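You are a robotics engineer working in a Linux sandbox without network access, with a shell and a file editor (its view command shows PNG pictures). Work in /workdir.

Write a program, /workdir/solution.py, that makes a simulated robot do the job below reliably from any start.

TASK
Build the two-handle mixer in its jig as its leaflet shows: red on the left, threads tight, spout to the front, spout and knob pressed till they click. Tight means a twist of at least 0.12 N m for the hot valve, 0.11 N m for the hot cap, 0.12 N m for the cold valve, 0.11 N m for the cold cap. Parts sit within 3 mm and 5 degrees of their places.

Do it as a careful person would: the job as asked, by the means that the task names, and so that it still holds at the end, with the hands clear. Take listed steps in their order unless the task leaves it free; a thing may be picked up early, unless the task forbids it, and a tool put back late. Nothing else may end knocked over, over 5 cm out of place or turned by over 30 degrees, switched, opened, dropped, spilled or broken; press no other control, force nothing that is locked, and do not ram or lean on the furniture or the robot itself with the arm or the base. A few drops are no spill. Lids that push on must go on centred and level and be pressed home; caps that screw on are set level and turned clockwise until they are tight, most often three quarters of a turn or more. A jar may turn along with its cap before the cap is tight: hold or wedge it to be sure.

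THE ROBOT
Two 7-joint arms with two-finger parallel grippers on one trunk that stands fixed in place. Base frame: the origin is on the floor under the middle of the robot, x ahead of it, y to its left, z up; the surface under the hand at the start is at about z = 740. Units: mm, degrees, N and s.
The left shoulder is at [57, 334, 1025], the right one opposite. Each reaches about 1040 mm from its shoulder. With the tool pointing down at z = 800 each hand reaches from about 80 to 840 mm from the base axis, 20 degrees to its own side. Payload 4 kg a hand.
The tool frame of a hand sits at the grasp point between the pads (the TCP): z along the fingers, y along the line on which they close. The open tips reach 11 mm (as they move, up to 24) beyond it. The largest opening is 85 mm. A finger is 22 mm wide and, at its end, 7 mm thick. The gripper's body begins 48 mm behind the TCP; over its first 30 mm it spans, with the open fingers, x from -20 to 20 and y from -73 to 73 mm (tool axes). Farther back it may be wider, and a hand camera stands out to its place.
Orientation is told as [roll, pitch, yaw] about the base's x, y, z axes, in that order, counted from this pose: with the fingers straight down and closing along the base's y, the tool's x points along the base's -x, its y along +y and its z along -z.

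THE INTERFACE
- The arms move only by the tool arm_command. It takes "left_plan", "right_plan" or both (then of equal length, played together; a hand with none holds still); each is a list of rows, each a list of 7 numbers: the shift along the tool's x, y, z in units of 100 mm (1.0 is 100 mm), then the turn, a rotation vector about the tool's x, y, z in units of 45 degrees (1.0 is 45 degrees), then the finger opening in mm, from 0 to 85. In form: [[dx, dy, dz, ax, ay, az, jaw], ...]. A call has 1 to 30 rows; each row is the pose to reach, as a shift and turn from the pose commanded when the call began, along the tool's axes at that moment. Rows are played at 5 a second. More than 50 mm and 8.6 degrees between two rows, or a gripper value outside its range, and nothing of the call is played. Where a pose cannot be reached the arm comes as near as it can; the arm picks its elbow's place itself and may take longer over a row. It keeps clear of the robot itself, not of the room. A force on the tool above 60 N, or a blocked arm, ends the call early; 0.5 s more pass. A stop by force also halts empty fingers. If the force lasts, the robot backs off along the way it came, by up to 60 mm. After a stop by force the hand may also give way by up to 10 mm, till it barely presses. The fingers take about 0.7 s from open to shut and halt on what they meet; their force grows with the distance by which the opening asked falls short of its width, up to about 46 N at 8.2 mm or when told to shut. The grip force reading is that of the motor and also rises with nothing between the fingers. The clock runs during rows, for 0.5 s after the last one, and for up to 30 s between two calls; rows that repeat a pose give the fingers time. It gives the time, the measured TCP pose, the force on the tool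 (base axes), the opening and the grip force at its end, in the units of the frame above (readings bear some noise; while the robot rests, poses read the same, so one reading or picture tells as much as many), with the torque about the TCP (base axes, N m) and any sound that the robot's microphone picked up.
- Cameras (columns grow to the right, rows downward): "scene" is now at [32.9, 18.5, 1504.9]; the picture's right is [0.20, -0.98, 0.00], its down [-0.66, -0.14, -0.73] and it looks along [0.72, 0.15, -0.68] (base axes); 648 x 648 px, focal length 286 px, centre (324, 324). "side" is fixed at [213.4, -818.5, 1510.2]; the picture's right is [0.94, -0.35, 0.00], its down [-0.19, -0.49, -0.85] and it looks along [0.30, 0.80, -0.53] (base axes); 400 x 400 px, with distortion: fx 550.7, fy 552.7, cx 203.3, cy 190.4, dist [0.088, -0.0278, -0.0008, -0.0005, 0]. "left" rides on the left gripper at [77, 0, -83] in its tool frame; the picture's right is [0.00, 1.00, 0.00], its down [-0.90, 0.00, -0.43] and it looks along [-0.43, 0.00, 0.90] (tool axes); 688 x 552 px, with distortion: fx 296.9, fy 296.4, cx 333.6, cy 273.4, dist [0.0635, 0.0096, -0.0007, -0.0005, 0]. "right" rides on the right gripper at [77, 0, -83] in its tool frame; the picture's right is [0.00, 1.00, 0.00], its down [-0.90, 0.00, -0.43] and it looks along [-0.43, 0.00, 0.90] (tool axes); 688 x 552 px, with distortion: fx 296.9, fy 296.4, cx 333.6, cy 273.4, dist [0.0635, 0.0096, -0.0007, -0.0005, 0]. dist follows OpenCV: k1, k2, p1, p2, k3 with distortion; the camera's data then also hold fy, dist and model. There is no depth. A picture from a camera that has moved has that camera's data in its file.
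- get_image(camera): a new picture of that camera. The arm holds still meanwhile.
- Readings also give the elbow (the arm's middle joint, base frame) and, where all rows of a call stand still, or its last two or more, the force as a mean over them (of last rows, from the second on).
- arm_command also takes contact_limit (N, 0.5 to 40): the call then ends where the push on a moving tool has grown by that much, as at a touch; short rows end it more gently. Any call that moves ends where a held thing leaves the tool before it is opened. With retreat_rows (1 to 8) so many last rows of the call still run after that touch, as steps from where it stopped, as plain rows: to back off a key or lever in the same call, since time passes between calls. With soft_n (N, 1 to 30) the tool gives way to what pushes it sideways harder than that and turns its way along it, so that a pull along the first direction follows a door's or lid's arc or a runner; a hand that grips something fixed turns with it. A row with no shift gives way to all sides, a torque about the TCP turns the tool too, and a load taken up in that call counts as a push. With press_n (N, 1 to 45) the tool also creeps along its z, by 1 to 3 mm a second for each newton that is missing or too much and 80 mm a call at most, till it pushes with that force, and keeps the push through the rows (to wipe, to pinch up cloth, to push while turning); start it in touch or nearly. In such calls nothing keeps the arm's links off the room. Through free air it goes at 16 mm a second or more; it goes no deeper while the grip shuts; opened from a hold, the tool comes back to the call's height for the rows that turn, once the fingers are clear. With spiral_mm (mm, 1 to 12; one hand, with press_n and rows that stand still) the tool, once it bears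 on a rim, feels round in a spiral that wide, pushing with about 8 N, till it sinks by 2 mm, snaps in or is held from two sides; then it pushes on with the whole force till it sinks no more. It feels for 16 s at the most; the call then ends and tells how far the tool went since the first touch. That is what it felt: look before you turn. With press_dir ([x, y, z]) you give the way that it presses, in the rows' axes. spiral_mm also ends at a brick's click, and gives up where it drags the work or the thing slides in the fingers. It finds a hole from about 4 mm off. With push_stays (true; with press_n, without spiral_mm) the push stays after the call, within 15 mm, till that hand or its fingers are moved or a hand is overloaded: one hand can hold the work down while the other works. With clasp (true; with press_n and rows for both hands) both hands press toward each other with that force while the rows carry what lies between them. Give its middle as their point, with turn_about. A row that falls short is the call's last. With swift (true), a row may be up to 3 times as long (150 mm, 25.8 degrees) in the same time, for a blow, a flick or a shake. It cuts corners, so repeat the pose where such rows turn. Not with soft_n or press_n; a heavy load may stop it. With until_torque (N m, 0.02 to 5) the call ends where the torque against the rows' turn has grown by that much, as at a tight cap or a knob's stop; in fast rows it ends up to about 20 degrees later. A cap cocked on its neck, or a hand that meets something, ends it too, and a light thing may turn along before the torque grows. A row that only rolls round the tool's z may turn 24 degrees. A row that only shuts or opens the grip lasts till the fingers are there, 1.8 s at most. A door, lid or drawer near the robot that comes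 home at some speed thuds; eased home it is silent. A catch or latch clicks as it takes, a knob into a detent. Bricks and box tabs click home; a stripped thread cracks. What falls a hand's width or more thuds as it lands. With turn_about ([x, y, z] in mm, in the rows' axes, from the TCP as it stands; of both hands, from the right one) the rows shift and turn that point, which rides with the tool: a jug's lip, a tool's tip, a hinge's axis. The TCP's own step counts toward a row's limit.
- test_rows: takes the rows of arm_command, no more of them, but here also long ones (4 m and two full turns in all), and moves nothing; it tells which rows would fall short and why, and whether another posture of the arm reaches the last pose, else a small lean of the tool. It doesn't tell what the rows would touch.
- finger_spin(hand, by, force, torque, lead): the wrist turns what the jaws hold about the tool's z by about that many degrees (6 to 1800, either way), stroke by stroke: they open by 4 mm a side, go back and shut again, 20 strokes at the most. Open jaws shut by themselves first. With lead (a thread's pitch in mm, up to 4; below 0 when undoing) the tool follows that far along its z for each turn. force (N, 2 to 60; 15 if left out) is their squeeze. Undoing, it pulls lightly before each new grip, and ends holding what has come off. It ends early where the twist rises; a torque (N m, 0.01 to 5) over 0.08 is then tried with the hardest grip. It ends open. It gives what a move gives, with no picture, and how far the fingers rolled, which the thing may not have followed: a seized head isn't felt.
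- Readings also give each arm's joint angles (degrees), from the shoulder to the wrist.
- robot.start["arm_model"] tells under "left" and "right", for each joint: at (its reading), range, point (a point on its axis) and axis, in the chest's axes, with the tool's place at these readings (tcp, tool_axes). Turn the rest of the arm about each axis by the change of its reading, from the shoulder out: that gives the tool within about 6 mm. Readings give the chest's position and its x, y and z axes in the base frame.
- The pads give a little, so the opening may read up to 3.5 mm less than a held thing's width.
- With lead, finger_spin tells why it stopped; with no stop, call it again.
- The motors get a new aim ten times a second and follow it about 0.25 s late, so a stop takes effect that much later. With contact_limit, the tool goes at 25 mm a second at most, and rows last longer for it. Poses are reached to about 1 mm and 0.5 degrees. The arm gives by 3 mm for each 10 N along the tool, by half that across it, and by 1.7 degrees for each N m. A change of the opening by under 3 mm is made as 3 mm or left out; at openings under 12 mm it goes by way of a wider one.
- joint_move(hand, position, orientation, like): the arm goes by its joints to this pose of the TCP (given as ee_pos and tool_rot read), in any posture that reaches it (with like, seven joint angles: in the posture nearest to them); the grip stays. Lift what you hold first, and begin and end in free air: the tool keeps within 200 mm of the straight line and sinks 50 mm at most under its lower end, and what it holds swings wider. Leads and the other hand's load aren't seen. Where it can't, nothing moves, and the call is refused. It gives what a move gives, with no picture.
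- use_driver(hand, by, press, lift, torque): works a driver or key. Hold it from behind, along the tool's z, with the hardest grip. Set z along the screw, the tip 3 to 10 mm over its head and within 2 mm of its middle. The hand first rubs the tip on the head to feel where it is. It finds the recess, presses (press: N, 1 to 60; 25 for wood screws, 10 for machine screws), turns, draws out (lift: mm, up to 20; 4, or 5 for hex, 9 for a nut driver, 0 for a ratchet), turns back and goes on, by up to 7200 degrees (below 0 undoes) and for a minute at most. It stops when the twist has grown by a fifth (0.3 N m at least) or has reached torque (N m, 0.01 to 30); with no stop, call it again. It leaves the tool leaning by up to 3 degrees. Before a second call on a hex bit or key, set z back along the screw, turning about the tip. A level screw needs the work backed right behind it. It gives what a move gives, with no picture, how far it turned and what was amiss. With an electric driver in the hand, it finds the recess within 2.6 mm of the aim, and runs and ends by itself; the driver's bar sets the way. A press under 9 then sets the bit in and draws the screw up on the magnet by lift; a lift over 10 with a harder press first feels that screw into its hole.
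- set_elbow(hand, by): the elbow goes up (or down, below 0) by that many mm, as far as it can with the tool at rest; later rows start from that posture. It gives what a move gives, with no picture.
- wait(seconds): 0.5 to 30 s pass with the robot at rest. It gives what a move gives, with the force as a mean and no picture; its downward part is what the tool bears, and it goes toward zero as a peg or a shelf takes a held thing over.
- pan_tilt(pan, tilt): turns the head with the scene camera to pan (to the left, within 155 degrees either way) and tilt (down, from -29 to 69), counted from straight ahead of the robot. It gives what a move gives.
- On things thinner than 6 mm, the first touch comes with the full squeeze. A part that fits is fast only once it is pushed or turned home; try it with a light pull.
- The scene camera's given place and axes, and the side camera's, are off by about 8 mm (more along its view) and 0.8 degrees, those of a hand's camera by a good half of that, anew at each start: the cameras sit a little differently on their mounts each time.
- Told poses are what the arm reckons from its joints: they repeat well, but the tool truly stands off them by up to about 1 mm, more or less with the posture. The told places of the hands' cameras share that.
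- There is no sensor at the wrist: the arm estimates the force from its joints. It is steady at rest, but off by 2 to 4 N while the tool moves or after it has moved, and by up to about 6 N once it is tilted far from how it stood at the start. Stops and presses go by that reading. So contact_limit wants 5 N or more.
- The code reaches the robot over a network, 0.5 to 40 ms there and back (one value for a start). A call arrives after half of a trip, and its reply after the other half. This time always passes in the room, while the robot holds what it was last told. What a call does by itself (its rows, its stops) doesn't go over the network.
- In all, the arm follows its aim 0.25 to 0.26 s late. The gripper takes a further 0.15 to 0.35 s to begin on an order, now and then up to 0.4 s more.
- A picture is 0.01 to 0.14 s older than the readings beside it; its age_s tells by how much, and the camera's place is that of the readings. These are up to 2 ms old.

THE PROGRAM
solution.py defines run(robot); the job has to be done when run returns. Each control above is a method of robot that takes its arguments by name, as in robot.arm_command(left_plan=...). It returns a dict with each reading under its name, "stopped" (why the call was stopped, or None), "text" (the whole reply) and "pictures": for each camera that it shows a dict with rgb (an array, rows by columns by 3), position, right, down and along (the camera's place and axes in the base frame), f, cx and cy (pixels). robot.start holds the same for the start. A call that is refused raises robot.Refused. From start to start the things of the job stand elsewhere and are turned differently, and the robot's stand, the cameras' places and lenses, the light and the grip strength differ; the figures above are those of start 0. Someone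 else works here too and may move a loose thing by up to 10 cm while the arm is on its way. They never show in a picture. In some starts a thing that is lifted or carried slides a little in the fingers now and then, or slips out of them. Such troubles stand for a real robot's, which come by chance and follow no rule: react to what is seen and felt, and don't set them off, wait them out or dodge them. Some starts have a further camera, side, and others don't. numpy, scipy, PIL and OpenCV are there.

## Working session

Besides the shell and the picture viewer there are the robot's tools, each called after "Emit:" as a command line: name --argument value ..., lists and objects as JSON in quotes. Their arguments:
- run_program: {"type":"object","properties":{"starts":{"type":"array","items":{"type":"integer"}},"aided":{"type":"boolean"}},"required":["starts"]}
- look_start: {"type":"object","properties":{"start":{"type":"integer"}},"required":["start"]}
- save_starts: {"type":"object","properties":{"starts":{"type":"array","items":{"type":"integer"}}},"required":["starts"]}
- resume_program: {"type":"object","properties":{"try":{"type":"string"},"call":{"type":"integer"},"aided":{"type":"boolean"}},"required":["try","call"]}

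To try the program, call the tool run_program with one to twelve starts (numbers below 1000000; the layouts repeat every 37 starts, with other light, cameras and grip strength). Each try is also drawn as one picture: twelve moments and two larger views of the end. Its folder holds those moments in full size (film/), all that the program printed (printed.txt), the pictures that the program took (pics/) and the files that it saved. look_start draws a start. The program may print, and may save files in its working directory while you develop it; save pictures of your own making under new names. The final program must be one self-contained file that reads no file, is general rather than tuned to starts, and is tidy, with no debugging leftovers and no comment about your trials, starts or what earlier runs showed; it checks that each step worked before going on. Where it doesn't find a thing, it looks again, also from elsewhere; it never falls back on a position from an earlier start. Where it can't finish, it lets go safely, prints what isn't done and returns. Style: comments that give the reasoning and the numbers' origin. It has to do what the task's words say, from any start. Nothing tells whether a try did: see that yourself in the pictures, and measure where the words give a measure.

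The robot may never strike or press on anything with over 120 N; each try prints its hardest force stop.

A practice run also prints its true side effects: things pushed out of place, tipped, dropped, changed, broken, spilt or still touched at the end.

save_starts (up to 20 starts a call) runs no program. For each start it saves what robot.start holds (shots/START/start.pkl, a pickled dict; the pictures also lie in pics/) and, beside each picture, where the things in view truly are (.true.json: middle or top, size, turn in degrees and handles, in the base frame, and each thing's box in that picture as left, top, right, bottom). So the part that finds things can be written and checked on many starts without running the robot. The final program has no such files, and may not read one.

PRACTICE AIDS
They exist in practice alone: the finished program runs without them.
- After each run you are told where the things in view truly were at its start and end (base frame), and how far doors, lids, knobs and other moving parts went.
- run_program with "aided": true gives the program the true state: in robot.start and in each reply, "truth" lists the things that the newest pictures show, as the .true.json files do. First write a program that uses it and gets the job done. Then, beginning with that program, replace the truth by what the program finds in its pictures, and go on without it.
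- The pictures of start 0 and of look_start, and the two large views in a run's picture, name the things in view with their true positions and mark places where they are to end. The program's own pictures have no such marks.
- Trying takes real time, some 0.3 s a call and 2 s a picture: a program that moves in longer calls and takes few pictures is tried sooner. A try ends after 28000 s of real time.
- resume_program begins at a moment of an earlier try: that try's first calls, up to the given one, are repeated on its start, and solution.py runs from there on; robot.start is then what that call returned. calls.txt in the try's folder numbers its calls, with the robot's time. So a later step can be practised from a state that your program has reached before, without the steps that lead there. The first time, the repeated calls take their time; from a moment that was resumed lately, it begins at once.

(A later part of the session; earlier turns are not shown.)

```bash
cd /workdir && cat src/h_job.py
```

```text
# ------------------------------------------------------------------------------------------
# The job.
# ------------------------------------------------------------------------------------------
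ATTEMPTS = 8
# Where the hands look for parts, in the work frame: the first five cover the board.
LOOKOUTS = [(-90, 250), (90, 250), (-110, 0), (-90, -250), (90, -250),
            (110, 0), (-260, 150), (-260, -150), (-100, 450), (-100, -450), (100, 450), (100, -450)]
TWIST = 0.35  # N m: the torque reading wanders by up to 0.3 while the wrist turns


class Job:
    def __init__(self, robot):
        self.readings = dict(robot.start)
        self.arms = [Arm(robot, self.readings, name) for name in ("left", "right")]
        self.scene = None
        self.busy = None      # the arm that isn't parked
        self.load = None      # what it holds, in the tool's frame
        self.origin = None    # the tool's pose and the grip with which that was taken
        self.last_seen = {}   # where each kind of part went missing
        self.turned = {}      # how far each threaded part has been turned
        self.fast = set()     # the parts that are tight or have clicked
        self.done = []

    # Getting about.
    def go(self, arm, tool):
        if self.busy is not arm:
            self.park()
        self.busy = arm
        travel(arm, self.scene, tool, self.load)

    @staticmethod
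    def parking(arm):
        return tool_pose((340, 430 * arm.side, 990), 0)

    def park(self):
        if self.busy:
            travel(self.busy, self.scene, self.parking(self.busy), self.load)
        self.busy = None

    def look_at(self, point, distance, count, arms=None, subject=None):
        views = []
        stops = viewpoints(arms or self.arms, self.scene, point, distance, count, subject)
        for arm, tool in sorted(stops, key=lambda stop: stop[0].roll(stop[1])):
            if self.busy is not arm:
                self.park()
            arm.jaw = OPEN
            self.go(arm, tool)
            views.append(arm.look())
        return views

    def look_closely(self, thing, arms=None):
        return self.look_at(thing.centre, 45 + thing.shape.radius, 2, arms, thing)

    # Finding things.
    def survey(self):
        """Find the board with the head, then calibrate each hand's camera on it and look for
        the parts."""
        for arm in self.arms:
            arm.move(self.parking(arm))
        for pan, nod in ((0, 42), (20, 36), (-20, 36), (0, 55)):
            self.arms[0].call("pan_tilt", pan=pan, tilt=nod)
            work = find_board(View(self.arms[0].call("get_image", camera="scene")["pictures"]["scene"]))
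            if work is None:
                continue
            self.scene = scene = Scene(work)
            views = []
            for arm in self.arms:
                own = self.look_at(apply(scene.work, PORT_TOP * Z), 130, 5, [arm])
                for x, y in LOOKOUTS[:5]:
                    if (y + 1) * arm.side > 0:
                        own += self.look_at(apply(scene.work, (x, y, 0)), 200, 2, [arm])
                fit = calibrate(arm, scene, own)
                print("calibrated", arm.name, round(fit, 2), scene.work[:3, 3])  # DEV
                if fit < 0.45:  # a true fit gives 0.55 or more
                    break
                views += own
            else:
                search(self.missing(), scene, views)
                print("missing", self.missing())  # DEV
                return
            self.park()
        raise Trouble("the board wasn't found")

    def missing(self):
        kinds = [step.kind for step in STEPS if step.name not in self.scene.mounted]
        for thing in self.scene.loose:
            kinds.remove(thing.kind)
        return kinds

    def lose(self, part, point):
        self.scene.loose = [thing for thing in self.scene.loose if thing.tag is not part.tag]
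        self.last_seen[part.kind] = point

    def find(self, step):
        """The part for the step. One that isn't known is sought where it was last, then all over."""
        scene, views = self.scene, []
        last = self.last_seen.get(step.kind, scene.work[:3, 3]) * [1, 1, 0] + scene.work[2, 3] * Z
        places = sorted(apply(scene.work, np.c_[LOOKOUTS, np.zeros(len(LOOKOUTS))]),
                        key=lambda place: np.linalg.norm(place - last))
        for place, count in [(last, 3)] + [(place, 2) for place in places]:
            if step.kind not in self.missing():
                break
            views += self.look_at(place, 190, count)
            for thing in list(scene.loose):
                near = views_of(thing.sample, views, scene.things(thing), 3)
                if len(near) > 1 and likeness(refine(thing, near), near, scene.things()) < LIKELY / 2:
                    self.lose(thing, thing.centre)
            self.seek_on_seat(step, views)
            if step.name in scene.mounted:
                return None
            search(self.missing(), scene, views)
        parts = [thing for thing in scene.loose if thing.kind == step.kind]
        if not parts:
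            raise Trouble(f"the {step.name} wasn't found")
        return max(parts, key=lambda part: np.sign(step.y) * part.centre[1])

    def seated(self, step):
        """The step's mounted part, in the base frame."""
        return self.scene.placed(self.scene.mounted[step.name])[0]

    def on_seat(self, step, views, heights):
        """The step's part fitted over its seat from these heights above home, how far above home
        it is, and its likeness."""
        scene, others = self.scene, self.scene.things()
        part = self.seated(step) if step.name in scene.mounted else Thing(step.kind, None)
        leans = [np.eye(4)]
        if step.kind in ("rod", "knob"):
            leans += [turned_about(ROD_PIVOT, apply(turned(Z, side), X), ROD_LEAN)
                      for side in range(0, 360, 45)]
        poses = [scene.work @ lean @ shifted(step.x, step.y, step.home + height) @ spin
                 for lean in leans for height in heights
                 for spin in spins(step.kind, PERIOD.get(step.kind, 0))]
        poses.sort(key=lambda pose: -agreement(part.at(pose), views, others))
        play = 0.5 if step.kind in ("rod", "knob", "spout") else 0.1
        part = best_fit(part, poses[:4], views, others, spread=(play, play, 2, 2 * play, 2 * play, 5))
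        return part, part.pose[2, 3] - scene.work[2, 3] - step.home, likeness(part, views, others)

    def seek_on_seat(self, step, views):
        """A part that was let go over its seat may have got there, or be stuck on the way."""
        seat = Thing(step.kind, self.scene.work @ shifted(step.x, step.y, step.home))
        views = views_of(seat.sample[seat.sample[:, 2] > seat.centre[2]], views, [], 3)
        if len(views) > 1:
            part, height, score = self.on_seat(step, views, np.arange(0, step.entry - step.home + 3, 3))
            if score > 1.2 * LIKELY and height < step.proud + 2:
                self.mount(step, part)
            elif score > 1.2 * LIKELY:
                self.scene.loose.append(part)

    def mount(self, step, part):
        """Note the part as sitting on its seat. Only rod, knob and spout have play to lean."""
        seen = inv(self.scene.work) @ part.pose
        height = step.home + step.proud * (step.name not in self.fast)
        pose = shifted(step.x, step.y, height) @ turned(Z, heading(seen[:3, 0]))
        if step.kind in ("rod", "knob"):
            top = apply(seen, part.shape.high[2] * Z)
            lean = turned_about(ROD_PIVOT, rotation_vector(swing(Z, top - ROD_PIVOT)))
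            pose = lean @ pose
            if step.kind == "knob":
                self.scene.mounted["rod"].pose = lean @ shifted(step.x, step.y, ROD_FOOT)
        elif step.kind == "spout":
            pose = raised(seen, height - seen[2, 3])
        self.scene.mounted[step.name] = part.at(pose)

    def measure(self, step, views=None):
        """Refit a mounted part, from near by if the views leave a doubt. Returns how far above
        home it is."""
        for views in (views, None):
            views = views or self.look_closely(self.seated(step))
            track(self.scene, views)
            part, height, score = self.on_seat(step, views, {0, step.proud})
            print("measure", step.name, round(height, 1), round(score, 2), "off", apply(inv(self.scene.work), part.centre)[:2] - (step.x, step.y), "yaw", round(heading(part.pose[:3, 0]), 1), self.scene.work[:2, 3])  # DEV
            if score > 0.7 * LIKELY and height < step.proud + 2.5:
                self.mount(step, part)
                return height
        del self.scene.mounted[step.name]
        self.lose(part, part.centre)
        raise Trouble(f"the {step.name} isn't on its seat")

    # Carrying.
    def bring(self, step, part):
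        """Take the part to its seat, or to where it can be taken better."""
        scene = self.scene
        arm = plan_step(self.arms, scene, part, step, self.arms)[0].arm
        views = self.look_closely(part, [arm])
        self.last_seen[part.kind] = part.centre
        part = relocate(part, scene, views)
        if not part:
            raise Trouble(f"the {step.name} isn't where it was")
        plan, direct = plan_step(self.arms, scene, part, step, [arm])
        print("plan", step.name, direct, arm.name, round(plan.cost, 1), part.centre, round(tilt(part.pose)), "lean", round(angle((plan.take @ plan.grasp)[:3, 2], -Z)), round(angle((plan.put @ plan.grasp)[:3, 2], -Z)))  # DEV
        goal = self.pick(part, plan, views)
        if direct:
            self.insert(step, plan, goal)
        else:
            self.set_down(arm, plan.put @ plan.grasp, plan.grip)

    @staticmethod
    def reach_in(arm, tool):
        """The last of the way to a grasp. A touch just short of it is the table under the tips."""
        arm.move(backed_off(tool, 22))
        short = arm.feel(tool)
        if short > 3.5:
            raise Trouble("something is in the fingers' way")
        if short > 1.2:
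            arm.move(backed_off(arm.aim, 1))

    @staticmethod
    def grasp(arm, grip, name, jaw=0):
        arm.grip(jaw)
        if not grip.narrow - 3.5 < arm.gap < grip.wide + 2:  # the pads give by up to 3.5 mm
            raise Trouble(f"the {name} isn't between the fingers")

    def let_go(self, arm, grip):
        """Open well clear of the part, as far as its neighbours allow, and back away."""
        points = self.scene.obstacles()

        def roomy(boxes):
            return floor_clearance(self.scene, arm.pose, boxes) > 2 and all(
                hand_clearance(backed_off(arm.pose, back), boxes[:4], points) > 5
                for back in (0, 15, 30, APPROACH))

        openings = [grip.wide + more for more in (24, 18, 13) if roomy(hand_boxes(grip.wide + more))]
        arm.grip(max(openings + [grip.wide + grip.play]))
        arm.move(backed_off(arm.aim, APPROACH), 15)

    def pick(self, part, plan, views):
        """Take the part and lift it. Returns the pose that the plan is to give it."""
        scene, arm, grip = self.scene, plan.arm, plan.grip
        arm.jaw = grip.wide + grip.play
        self.go(arm, backed_off(plan.take @ plan.grasp, APPROACH))
        view, others = arm.look(), scene.things(part)
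        seen = refine(part, views + [view], others, (2, 2, 2, 2, 2, 2), (3, 2, 1.5))
        fit = agreement(refine(seen, [view], others, (0.3,) * 6, (3, 2)), [view], others)
        print("  before", round(fit, 2), seen.centre - part.centre)  # DEV
        self.lose(part, part.centre)
        if fit < 0.12:  # bare board gives about 0.05
            raise Trouble(f"the {part.kind} has been moved")
        tool = seen.pose @ inv(part.pose) @ plan.take @ plan.grasp
        self.reach_in(arm, tool)
        self.grasp(arm, grip, part.kind)
        x, _, z = (inv(arm.pose) @ tool)[:3, 3]
        held = inv(plan.take @ plan.grasp) @ part.pose
        if part.kind == "handle":  # its arms centre it on the pads
            x = 0
        if grip is VALVE_GRIP:  # the pads turn the hexagon to their liking
            held = inv(plan.grasp) @ turned(Z, 30 if arm.gap < 24 else 0)
        self.load, self.origin = part.at(shifted(x, 0, z) @ held), (tool, grip)
        arm.move(raised(arm.aim, LIFT), 12)
        return plan.put @ plan.grasp @ held

    def sight_load(self, arm, view):
        """Refit the held part. Between the pads it can only slide down and swing."""
        part, others = self.load.at(arm.pose @ self.load.pose), self.scene.things()
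        closing = arm.pose[:3, 1]
        axes = turned(Z, heading(closing) - 90)
        poses = [turned_about(arm.pose[:3, 3], closing, swung) @ raised(part.pose, -slid)
                 for slid in (0, 3, 6) for swung in (0, -3, 3)]
        poses.sort(key=lambda pose: -agreement(part.at(pose), [view], others))
        spread = (0.1, 0.1, 1, 0.1, 1, 0.5 if part.kind == "spout" else 0.01)
        fits = [best_fit(part, starts, [view], others, spread=spread, axes=axes)
                for starts in ([part.pose], poses[:2])]
        scores = [agreement(fit, [view], others) for fit in fits]
        slid = int(scores[1] > 1.15 * scores[0])  # one picture tells little along its line of sight
        print("  in hand", np.array(scores) * 100, slid, apply(inv(axes), fits[slid].pose[:3, 3] - part.pose[:3, 3]), rotation_vector(inv(axes) @ fits[slid].pose @ inv(part.pose) @ axes))  # DEV
        if scores[slid] > 0.4:  # a poorer fit errs more than the grasp does
            part = fits[slid]
            self.load = part.at(inv(arm.pose) @ part.pose)
        return part

    @staticmethod
    def lower(arm, tool, beyond):
        """Feel down to this pose or a little beyond, and round the rim if that is in the way.
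        Returns how far above the pose the tool ends."""
        at_rest = arm.push
        short = arm.feel(raised(tool, -beyond)) - beyond
        print("  lower", round(short, 1))  # DEV
        if short > 3:
            arm.spiral()
            arm.ease(at_rest)
            short = arm.feel(raised(arm.aim, tool[2, 3] - beyond - arm.aim[2, 3])) - beyond
            print("  spiral", round(short, 1), arm.pose[:3, 3] - tool[:3, 3])  # DEV
        arm.ease(at_rest)
        return short

    def insert(self, step, plan, goal):
        """Lower the held part onto its seat, let go, and look that it is there."""
        scene, arm = self.scene, plan.arm
        goal, as_taken = inv(scene.work) @ goal, self.load.pose
        depth = step.entry - goal[2, 3]
        for _ in range(2):
            self.go(arm, raised(scene.work @ goal, depth + HOVER) @ inv(self.load.pose))
            view = arm.look()
            track(scene, [view], [self.sight_load(arm, view)])
            seat = scene.work @ goal
            if step.kind == "knob":  # the rod may lean
                tip = apply(scene.work @ scene.mounted["rod"].pose, SHAPES["rod"].high[2] * Z)
                seat = shifted(*(tip - seat[:3, 3])[:2]) @ seat
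            tool = seat @ inv(self.load.pose)
            slid = max((tool @ as_taken)[2, 3] - seat[2, 3], 0)  # if the picture is right
            arm.move(raised(tool, depth + 6))
            short = self.lower(arm, tool, 2 + slid)
            if short < (3 if depth < 15 else 7):  # well past the entry; an unseen slide is the rest
                break
            arm.move(raised(arm.aim, depth + HOVER - short), 12)
        else:
            raise Trouble(f"the {step.name} won't go in")
        part, self.load = self.load, None
        self.mount(step, part.at(scene.work @ shifted(step.x, step.y, step.home)
                                 @ turned(Z, heading(goal[:3, 0]))))
        self.let_go(arm, plan.grip)
        self.measure(step, None if step.kind in ("rod", "spout") else [arm.look()])

    def set_down(self, arm, tool, grip):
        self.go(arm, raised(tool, LIFT))
        self.lower(arm, tool, 1)
        part, self.load = self.load, None
        self.last_seen[part.kind] = apply(arm.pose, part.centre)
        self.let_go(arm, grip)

    def recover(self):
        """Leave the hand empty and in free air. A part that it still holds goes back to where it
        was taken or, failing that, straight down."""
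        arm = self.busy
        if self.load and arm.gap > 2.5:
            with suppress(Trouble):
                arm.move(arm.drawn_in(raised(arm.aim, 20)), 10)
                return self.set_down(arm, *self.origin)
        if self.load and arm.gap > 2.5:
            with suppress(Trouble):
                arm.feel(raised(arm.aim, TABLE_TOP - arm.aim[2, 3]))
        if self.load:
            self.last_seen[self.load.kind], self.load = arm.pose[:3, 3], None
        if arm:
            with suppress(Trouble):
                arm.grip(max(arm.jaw, arm.gap + 14))
                arm.move(arm.drawn_in(backed_off(arm.aim, APPROACH)), 10)

    # Making parts fast.
    def screw(self, step):
        """Turn the part clockwise, stroke by stroke, till the thread's end stops it."""
        scene, grip = self.scene, GRIPS[step.kind][0]
        part = scene.mounted[step.name]
        hexagon = grip is VALVE_GRIP
        home = shifted(step.x, step.y, step.home) @ turned(Z, heading(part.pose[:3, 0]))
        arm, grasp, stroke = plan_turning(
            self.arms, scene, part.at(scene.work @ home), grip,
            range(30, 360, 60) if hexagon else range(0, 360, 20), 60 if hexagon else 10, 300)
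        print("screw", step.name, arm.name, stroke, round(angle(grasp[:3, 2], -Z)))  # DEV
        opening, length = grip.wide + grip.play, 360 * step.proud / step.pitch
        total, stops, tight = self.turned.get(step.name, 0), [], False
        most = max(total, length) + 360

        def tool(turn, total):
            height = max(1 - total / length, 0) * step.proud
            return raised(scene.work @ home, height) @ turned(Z, -turn) @ grasp

        def between(start, end):
            return np.linspace(start, end, int(abs(end - start) / ROW_TURN) + 2)[1:]

        arm.jaw = opening
        self.go(arm, backed_off(tool(0, total), APPROACH))
        track(scene, [arm.look()])
        self.reach_in(arm, tool(0, total))
        while True:
            # With this squeeze the pads slip on a cap, or ride up a hexagon's corners, at 0.3 N m
            # or more: well over what is asked, and too little to harm a thread.
            self.grasp(arm, grip, step.name, grip.narrow - 5 if hexagon else 0)
            width, made, stopped = arm.gap, 0, None
            while made < stroke - 5 and not tight:
                end = stroke
                if hexagon:  # near the thread's end in short bits, lest the pads jump a corner
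                    end = min(max(0 if stopped else length - 20 - total, made + 15), stroke)
                stopped = arm.play([tool(turn, total + turn) for turn in between(made, end)],
                                   until_torque=TWIST)
                across = (inv(scene.work @ home) @ arm.pose @ inv(grasp))[:3, 0]
                made = wrap(-heading(across) - stroke / 2) + stroke / 2
                print("  stroke", round(total + made), "stopped" if stopped else "", width, arm.gap)  # DEV
                if stopped and "torque" not in stopped:
                    raise Trouble(f"the {arm.name} arm stopped: {stopped}")
                # The joints' friction may end a stroke too, but it doesn't pry the fingers
                # apart, nor does it three times in a row.
                stops += [total + made] * bool(stopped)
                tight = (hexagon and arm.gap > width + 0.8
                         or len(stops) > 2 and stops[-1] - stops[-3] < 70)
            total = self.turned[step.name] = total + made
            arm.grip(opening)
            if tight or total > most:
                break
            arm.follow([tool(turn, total) for turn in between(made, 0)])
        arm.move(backed_off(arm.aim, APPROACH), 15)
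        # If the stop didn't come where the thread ends, the part's height has to tell.
        if not (tight and abs(total - length) < 120) and self.measure(step) > 1.2:
            raise Trouble(f"the {step.name} isn't tight")
        self.fast.add(step.name)
        self.mount(step, self.seated(step))

    def click(self, step, arm):
        """Press harder and harder till the click is heard."""
        at_rest, point = arm.push, apply(arm.pose, tip_reach(arm.gap) * Z)
        for force in (15, 25, 33, 45, 45):
            if not self.readings.get("clicked"):
                arm.press(force, point)
                print("  press", force, arm.reading("ft_force"), apply(arm.pose, tip_reach(arm.gap) * Z) - point, self.readings.get("clicked"))  # DEV
        arm.ease(at_rest)
        if self.readings.get("clicked"):
            self.fast.add(step.name)

    def press_knob(self, step):
        """With the shut fingertips, which can't slip along it."""
        arm, tool = plan_knob_press(self.arms, self.scene, self.seated(step))
        arm.jaw = 0
        self.go(arm, raised(tool, 25))
        arm.move(raised(tool, 8))
        arm.feel(raised(tool, -3))
        self.click(step, arm)
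        arm.move(raised(arm.aim, LIFT), 15)
        self.measure(step)
        self.stand_up_rod(step)

    def stand_up_rod(self, step):
        """If the rod leans, bring it upright by its knob, where a hand can get at that."""
        for _ in range(2):
            knob = self.seated(step)
            home = self.scene.work @ shifted(step.x, step.y, step.home)
            upright = turned_about(apply(self.scene.work, ROD_PIVOT),
                                   rotation_vector(swing(knob.pose[:3, 2], Z)))
            plan = tilt(knob.pose) > ROD_LEAN / 2 and plan_move(
                self.arms, self.scene, knob, Berths(spun(home, range(0, 360, 10)), 0, 1))
            if not plan:
                return
            arm, grip, tool = plan.arm, plan.grip, plan.take @ plan.grasp
            print("stand up", arm.name, round(plan.cost, 1), round(tilt(knob.pose), 1), "lean", round(angle(tool[:3, 2], -Z)))  # DEV
            arm.jaw = grip.wide + grip.play
            self.go(arm, backed_off(tool, APPROACH))
            self.reach_in(arm, tool)
            self.grasp(arm, grip, step.name, grip.narrow - 3)
            arm.move(upright @ tool, 2)
            self.mount(step, knob.at(home))
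            self.let_go(arm, grip)
            self.measure(step)

    def press_spout(self, step):
        """Held from above at the start of its bend, the spout follows the hand's turn and is
        pressed along its axis. It is turned to the front first: once home it is stiff."""
        scene, spout, grip = self.scene, self.seated(step), SPOUT_TOP_GRIP
        front = scene.work @ shifted(step.x, step.y, step.home + step.proud) @ turned(Z, 180)
        off = self.swivel(step)
        arm, grasp = plan_spout_press(self.arms, scene, spout, (front, front @ turned(Z, off)))
        print("spout", arm.name, round(off), round(angle(grasp[:3, 2], -Z)))  # DEV
        arm.jaw = grip.wide + grip.play
        tool = front @ turned(Z, off) @ grasp
        self.go(arm, backed_off(tool, APPROACH))
        self.reach_in(arm, tool)
        self.grasp(arm, grip, step.name)
        arm.follow([front @ turned(Z, turn) @ grasp
                    for turn in np.linspace(off, 0, int(abs(off) / 5) + 2)[1:]])
        self.mount(step, spout.at(front))
        self.click(step, arm)
        self.let_go(arm, grip)
        self.measure(step)
        if abs(self.swivel(step)) > 3:
            raise Trouble("the spout doesn't point to the front")

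    def swivel(self, step):
        return wrap(heading(self.scene.mounted[step.name].pose[:3, 0]) - 180)

    def install(self, step):
        self.readings["clicked"] = False
        for _ in range(ATTEMPTS):
            try:
                part = step.name not in self.scene.mounted and self.find(step)
                if part:
                    self.bring(step, part)
                if step.name not in self.scene.mounted:
                    continue
                if step.pitch:
                    self.screw(step)
                if step.clicks:
                    (self.press_knob if step.kind == "knob" else self.press_spout)(step)
                    if step.name not in self.fast:
                        raise Trouble(f"the {step.name} didn't click")
                self.done.append(step.name)
                return
            except Trouble as trouble:
                print(f"{step.name}: {trouble}")
                self.recover()
        raise Trouble(f"gave up on the {step.name}")

    def inspect(self):
        """A last look at all that shows of the mixer; the valves are under their shrouds."""
        views = self.look_at(apply(self.scene.work, 110 * Z), 130, 4)
        for step in STEPS[2:]:
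            try:
                self.measure(step, views)
                if step.kind == "knob":  # the spout's click may have toppled the rod
                    self.stand_up_rod(step)
            except Trouble as trouble:
                print(f"{step.name}: {trouble}")
                self.recover()
            if step.name not in self.scene.mounted:
                self.done.remove(step.name)


def run(robot):
    job = Job(robot)
    try:
        job.survey()
        for step in STEPS:
            job.install(step)
        job.inspect()
    except Exception as trouble:  # whatever it is, the hands are to let go
        print(__import__("traceback").format_exc())  # DEV
        print(f"Stopped: {trouble}.")
        job.recover()
    with suppress(Trouble):
        job.park()
    left = [step.name for step in STEPS if step.name not in job.done]
    print(f"Not done: {', '.join(left)}." if left else "The mixer is built.")
```

```bash
cd /workdir && cat src/c_arm.py src/f_plan.py
```

```text
# ------------------------------------------------------------------------------------------
# The arms.
# ------------------------------------------------------------------------------------------
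FINGERS_DOWN = np.diag([-1.0, 1.0, -1.0, 1.0])
ROW_SHIFT, ROW_TURN, ROWS = 40.0, 8.0, 30  # a little inside the stated limits
OPEN = 85.0
TOUCH = 8.0  # N: twice the error of the force reading on a moving tool


class Trouble(Exception):
    """A step went otherwise than planned; it may be tried again."""


def tool_pose(position, camera_side, lean=(0.0, 0.0, 0.0)):
    """The fingers down and the camera towards a heading, then leant by a rotation vector."""
    return shifted(*position) @ turned(lean) @ turned(Z, camera_side + 180) @ FINGERS_DOWN


def side_and_lean(tool):
    lean = swing(-Z, tool[:3, 2])
    return heading(lean[:3, :3].T @ tool[:3, 0]), rotation_vector(lean)


def backed_off(tool, distance):
    return tool @ shifted(z=-distance)


def raised(pose, height):
    return shifted(z=height) @ pose


class Arm:
    def __init__(self, robot, readings, name):
        self.robot, self.readings, self.name = robot, readings, name
        self.side = 1 if name == "left" else -1
        model = readings["arm_model"][name]
        shoulder, elbow, wrist = np.array(model["point"])[[1, 3, 5]]
        self.shoulder = shoulder + readings["chest position"]
        self.upper_arm, self.forearm, self.hand = np.linalg.norm(
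            [elbow - shoulder, wrist - elbow, model["tcp"] - wrist], axis=1)
        self.stretch = self.upper_arm + self.forearm - 14  # a straight elbow stalls the arm
        self.mount, self.mount_doubt = np.eye(4), 6.0  # the camera's error, till it is known
        self.aim, self.jaw = self.pose, OPEN  # what the arm was told last; rows count from there

    def call(self, control, **arguments):
        try:
            reply = getattr(self.robot, control)(**arguments)
        except self.robot.Refused as refusal:
            raise Trouble(f"a call was refused: {refusal}") from None
        self.readings.update(reply)
        if any(line.startswith("heard") and ("snap" in line or "click" in line)
               for line in reply["text"].splitlines()):
            self.readings["clicked"] = True
        return reply

    def reading(self, name):
        return np.array(self.readings[f"{self.name}_{name}"], float)

    @property
    def gap(self):
        return float(self.reading("finger_gap"))

    @property
    def pose(self):
        roll, pitch, yaw = self.reading("tool_rot")
        return (shifted(*self.reading("ee_pos")) @ turned(Z, yaw) @ turned(Y, pitch)
                @ turned(X, roll) @ FINGERS_DOWN)

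    def look(self):
        return View(self.call("get_image", camera=self.name)["pictures"][self.name], self)

    # What the arm can reach, reckoned with its elbow up.
    def span(self, tool):
        """From the shoulder to the wrist."""
        return tool[:3, 3] - self.hand * tool[:3, 2] - self.shoulder

    def roll(self, tool):
        """About the last joint's angle: 0 with the camera on the side away from the shoulder."""
        return wrap(side_and_lean(tool)[0] - heading(self.span(tool)))

    def effort(self, tool):
        """0 for an easy pose, about 1 close to a joint's end, infinite beyond."""
        span = self.span(tool)
        length = np.linalg.norm(span)
        lean = angle(tool[:3, 2], -Z)
        if not 330 < length < self.stretch or lean > 92 or span[0] < 120:
            return np.inf
        out = span / length
        along = (self.upper_arm ** 2 - self.forearm ** 2 + length ** 2) / (2 * length)
        elbow = along * out + np.sqrt(self.upper_arm ** 2 - along ** 2) * unit(Z - out[2] * out)
        bend = angle(span - elbow, tool[:3, 2])  # joint 6 ends at 117, joint 7 at 175
        near = np.array([(length - self.stretch) / 40, (bend - 110) / 20,
                         (abs(self.roll(tool)) - 155 + lean / 3) / 60]) + 1
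        return np.inf if near.max() > 1 else float((np.maximum(near, 0) ** 2).sum())

    def drawn_in(self, tool):
        """The pose, moved level towards the shoulder as far as the arm's length asks."""
        span = self.span(tool)
        level = span * [1, 1, 0]
        excess = np.linalg.norm(level) - np.sqrt(max(self.stretch ** 2 - span[2] ** 2, 0))
        return shifted(*-max(excess, 0) * unit(level)) @ tool

    def way(self, start, goal, step=ROW_SHIFT):
        """Poses from start to goal, the wrist rolling the way round that its last joint can."""
        (side, lean), (goal_side, goal_lean) = side_and_lean(start), side_and_lean(goal)
        twist = wrap(goal_side - side)
        roll = self.roll(start)
        if abs(roll) > 150:  # which end of its range the joint is at, only the reading tells
            roll = -self.side * self.reading("joint angles")[6]
        roll += twist + wrap(heading(self.span(start)) - heading(self.span(goal)))
        if abs(roll - self.roll(goal)) > 180 and abs(twist) > 10:
            twist -= 360 * np.sign(roll - self.roll(goal))
        shift = goal[:3, 3] - start[:3, 3]
        count = int(max(np.linalg.norm(shift) / step,
                        (abs(twist) + np.linalg.norm(goal_lean - lean)) / ROW_TURN)) + 1
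        return [tool_pose(start[:3, 3] + t * shift, side + t * twist, lean + t * (goal_lean - lean))
                for t in np.arange(1, count + 1) / count]

    # Moves.
    def play(self, poses, **options):
        """Go through the poses. Returns why the arm stopped early, or None."""
        for first in range(0, len(poses), ROWS):
            steps = [inv(self.aim) @ pose for pose in poses[first:first + ROWS]]
            rows = [[*(step[:3, 3] / 100).tolist(), *(rotation_vector(step) / 45).tolist(),
                     float(self.jaw)] for step in steps]
            reply = self.call("arm_command", **{f"{self.name}_plan": rows}, **options)
            stopped = reply["stopped"] or ("out of reach" if "out of reach" in reply["text"] else None)
            self.note_aim(self.aim @ steps[-1], stopped or "press_n" in options)
            if "left the tool" in (stopped or ""):
                raise Trouble("the part slipped out of the fingers")
            if stopped:
                return stopped
        return None

    def note_aim(self, told, changed):
        """The tool ends at random within about 1 mm of its aim, so the readings correct the
        reckoned aim only little by little, unless the call has changed it."""
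        off = inv(told) @ self.pose
        shift, turn = off[:3, 3], rotation_vector(off)
        share = 1 if changed or np.linalg.norm(shift) > 2.5 or np.linalg.norm(turn) > 1.5 else 0.25
        self.aim = told @ shifted(*share * shift) @ turned(turn, share)

    def follow(self, poses):
        stopped = self.play(poses)
        if stopped:
            raise Trouble(f"the {self.name} arm stopped: {stopped}")

    def move(self, goal, step=ROW_SHIFT):
        self.follow(self.way(self.aim, goal, step))

    def feel(self, goal):
        """Go slowly towards the goal till something is touched. Returns how far short it ends.
        The force reading may end the move in free air, so a touch has to repeat."""
        direction = unit(goal[:3, 3] - self.aim[:3, 3])
        for _ in range(6):
            before = self.pose[:3, 3]
            stopped = self.play(self.way(self.aim, goal, 10), contact_limit=TOUCH)
            if not stopped or direction @ (self.pose[:3, 3] - before) < 1.0:
                break
        return direction @ (goal[:3, 3] - self.pose[:3, 3])

    def grip(self, jaw):
        self.jaw = min(jaw, OPEN)
        self.play([self.aim])

    @property
    def push(self):
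        return self.reading("ft_force")[2]

    @property
    def bending(self):
        """How far the tool gives way, upward and outward, for each newton that it pushes down
        with (as read off the told poses under load)."""
        return 0.55 * Z + 0.17 * unit(self.span(self.aim) * [1, 1, 0])

    @property
    def downward(self):
        return (self.aim[:3, :3].T @ -Z).tolist()

    def press(self, force, point):
        """Push straight down with this force for a moment. The rows keep the fingertips over the
        point while the arm bends, so that they don't drag the part sideways."""
        tips = apply(self.pose, tip_reach(self.gap) * Z)
        back = (point - tips - (force - self.push) * self.bending) * [1, 1, 0]
        self.play([shifted(*back * (1 - 0.7 ** k) / (1 - 0.7 ** 8)) @ self.aim for k in range(1, 9)],
                  press_n=force, press_dir=self.downward)

    def spiral(self):
        self.play([self.aim] * 6, press_n=12, press_dir=self.downward, spiral_mm=4)

    def ease(self, at_rest):
        """Take the push off, lest the arm spring forward when the fingers open. at_rest: the
        push that was read in free air."""
        for _ in range(3):
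            if self.push - at_rest > 4:
                self.move(shifted(*(self.push - at_rest) * self.bending) @ self.aim, 5)
                self.aim = self.pose


# ------------------------------------------------------------------------------------------
# Choosing how to take a part. The pads always close across its axis; the hand may come in along
# that axis or at a slant to it. A slant brings far places within reach, and it stands a lying
# part up: the hand leans one way to take it and the other way to set it down.
# ------------------------------------------------------------------------------------------
class Grip(NamedTuple):
    narrow: float        # the part's width between the pads, from
    wide: float          # to
    low: float           # the stretch of its axis that the pads may cover, from
    high: float          # to
    slant: float = 180   # the most that the hand may slant from that axis
    play: float = 10     # how much wider the fingers open
    cost: float = 0


VALVE_GRIP = Grip(22, 25.4, 14, 30, play=8)  # across the flats, or the corners if it lies
CAP_GRIP = Grip(24, 24, 2, 12)
GRIPS = {
    "hot valve": [VALVE_GRIP],
    "cold valve": [VALVE_GRIP],
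    "shroud": [Grip(38.5, 41.5, 17, 31)],
    "handle": [Grip(30, 41, 4, 12, slant=15, play=7)],  # between the arms, which centre it
    "hot cap": [CAP_GRIP],
    "cold cap": [CAP_GRIP],
    "rod": [Grip(10, 10, 80, 86, slant=40), Grip(5, 5, 55, 69, play=14, cost=0.5)],
    "knob": [Grip(15, 15, 3, 15)],
    "ring": [Grip(42, 42, 4, 14, play=8)],
    "spout": [Grip(18, 18, 60, 80, play=14), Grip(18, 18, 85, 105, play=14)],
}
SLANTS = [0, 5, -5, 15, -15, *range(10, 181, 10), *range(-170, 0, 10)]
APPROACH, LIFT = 40.0, 35.0  # LIFT frees a part from the deepest holder


@cache
def grasps(grip, slant):
    """Tool poses in a part's frame that close along its y axis, with their costs, best first.
    A grasp is good if the grip's stretch lies 4 mm or more inside the pads' edges."""
    line, tip = np.linspace(grip.low * Z, grip.high * Z, 9), tip_reach(grip.narrow)
    found = []
    for depth, aside in itertools.product(np.arange(1, 14, 1.5), (0, -3, 3, -6, 6)):
        tool = (shifted(*line[4]) @ turned(Y, slant) @ FINGERS_DOWN
                @ shifted(aside, 0, depth - tip))
        x, _, z = apply(inv(tool), line).T
        hold = np.clip(np.minimum(PAD_HALF_WIDTH - abs(x), tip - z) / 4, 0, 1).mean()
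        if hold > 0.35 and abs(slant) <= grip.slant and not (aside and abs(slant) < 20):
            found.append((grip.cost + 3 * (1 - hold) + abs(aside) / 30, tool))
    return sorted(found, key=lambda pair: pair[0])


@cache
def gripping_hand(grip):
    """The open hand and the shut pads, whose tips reach farthest."""
    return np.vstack([hand_boxes(grip.wide + grip.play), hand_boxes(grip.narrow)[:1]])


def spun(pose, turns):
    return [pose @ turned(Z, turn) for turn in turns]


def gripping_frames(part):
    """The part's frame, turned about its axis to each way in which the pads can close on it."""
    if part.kind == "handle":
        return spun(part.pose, range(45, 360, 90))
    if "valve" in part.kind and tilt(part.pose) < 45:
        return spun(part.pose, range(30, 360, 60))
    level = heading(part.pose[2, :3])  # at this turn the y axis is level
    return spun(part.pose, level + np.arange(0, 360, 10))


def strain(arm, tool, rise):
    """How awkward the pose is, with the moves straight up and straight back from it."""
    lean = angle(tool[:3, 2], -Z)
    if lean > 92:
        return np.inf
    effort = max(map(arm.effort, (tool, raised(tool, rise), backed_off(tool, APPROACH))))
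    return effort + (lean / 50) ** 2 + abs(tool[1, 3] - arm.shoulder[1]) / 1000


def crowding(scene, points, tool, grip, rise):
    """A cost that grows as the hand, open or shut, comes near the floor or the points, at this
    pose or on the way straight up from it."""
    boxes = gripping_hand(grip)
    floor, room = floor_clearance(scene, tool, boxes), AMPLE
    for height in np.arange(0, rise, 25):
        if floor > 0.8 and room > 1:
            room = min(room, hand_clearance(raised(tool, height), boxes, points))
    return 1 / floor + 4 / room if floor > 0.8 and room > 1 else np.inf


def spares(part, tool, grip):
    """Whether the hand comes in and shuts without touching the part anywhere but in the grip."""
    cloud, wide_open = part.cloud, hand_boxes(grip.wide + grip.play)
    checks = [(0, hand_boxes(grip.wide + 2), 0.3), (0, wide_open, 1), (20, wide_open, 1),
              (0, wide_open[4:], 8), (APPROACH, wide_open[4:], 8)]
    return all(hand_clearance(backed_off(tool, back), boxes, cloud) > least
               for back, boxes, least in checks)


class Berths:
    """Places where a part may be set down: frames with their z axis along the part's, each with
    a cost. rise is how far above them the way down begins. With front, it matters where the
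    part's x axis ends up."""

    def __init__(self, frames, costs, rise, front=None):
        self.frames, self.rise, self.front = frames, rise, front
        self.costs = np.broadcast_to(costs, len(frames))

    def misfit(self, pose):
        return 0 if self.front is None else (angle(pose[:3, 0], self.front) / 40) ** 2

    def ranked(self, arm, grasp):
        """The reachable frames with their costs, cheapest first. The camera should look down on
        the work, since it guides the last millimetres."""
        found = []
        for frame, cost in zip(self.frames, self.costs):
            tool = frame @ grasp
            cost += strain(arm, tool, self.rise)
            if cost < np.inf:
                glance = angle(apply(tool, CAMERA_IN_TOOL) - tool[:3, 3], Z)
                found.append((cost + max(glance - 55, 0) / 30, frame))
        return sorted(found, key=lambda pair: pair[0])


def usable(ranked, extra_cost, slack):
    """The ranked frames with their extra cost added, but for those that can't be near the best."""
    found, best = [], np.inf
    for cost, frame in ranked:
        if cost < best + slack:
            cost += extra_cost(frame)
            best = min(best, cost)
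            found += [(cost, frame)] * bool(cost < np.inf)
    return found


class Plan(NamedTuple):
    cost: float
    arm: Arm
    grip: Grip
    grasp: np.ndarray  # the tool in either of the next two frames
    take: np.ndarray
    put: np.ndarray


def plan_move(arms, scene, part, berths):
    """The easiest way for one of the arms to bring the part to one of the berths, or None."""
    points = scene.obstacles(part)
    here = points[np.linalg.norm(points - part.centre, axis=1) < 300]
    there = points[cKDTree([frame[:3, 3] for frame in berths.frames]).query(points)[0] < 300]
    frames = gripping_frames(part)
    options = []
    for arm, grip, slant in itertools.product(arms, GRIPS[part.kind], SLANTS):
        for _, grasp in grasps(grip, slant)[:1]:
            takes = sorted(((strain(arm, frame @ grasp, LIFT)
                             + angle(frame[:3, :3] @ grasp[:3, 0], arm.pose[:3, 0]) / 400, frame)
                            for frame in frames), key=lambda pair: pair[0])
            puts = takes[0][0] < np.inf and berths.ranked(arm, grasp)
            if puts:
                options.append((takes[0][0] + puts[0][0], arm, grip, slant, takes, puts))
    # Clearances take long to reckon, so the search ends with the first few good plans.
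    plans, slack = [], 3 * (berths.front is not None)
    for bound, arm, grip, slant, takes, puts in sorted(options, key=lambda option: option[0]):
        found = []
        for grasp_cost, grasp in grasps(grip, slant):
            if len(found) == 3 or any(bound + grasp_cost + 0.5 > plan.cost for plan in plans):
                break

            def taking(frame):
                cost = crowding(scene, here, frame @ grasp, grip, LIFT)
                return cost if cost < np.inf and spares(part, frame @ grasp, grip) else np.inf

            good_takes = usable(takes, taking, slack)
            good_puts = good_takes and usable(
                puts, lambda frame: crowding(scene, there, frame @ grasp, grip, berths.rise), slack)
            pairs = [Plan(grasp_cost + take_cost + put_cost
                          + berths.misfit(put @ inv(take) @ part.pose), arm, grip, grasp, take, put)
                     for (take_cost, take), (put_cost, put) in itertools.product(good_takes, good_puts)]
            found += sorted(pairs, key=lambda plan: plan.cost)[:1]
        plans += sorted(found, key=lambda plan: plan.cost)[:1]
        if len(plans) == 5:
            break
    return min(plans, key=lambda plan: plan.cost, default=None)
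```

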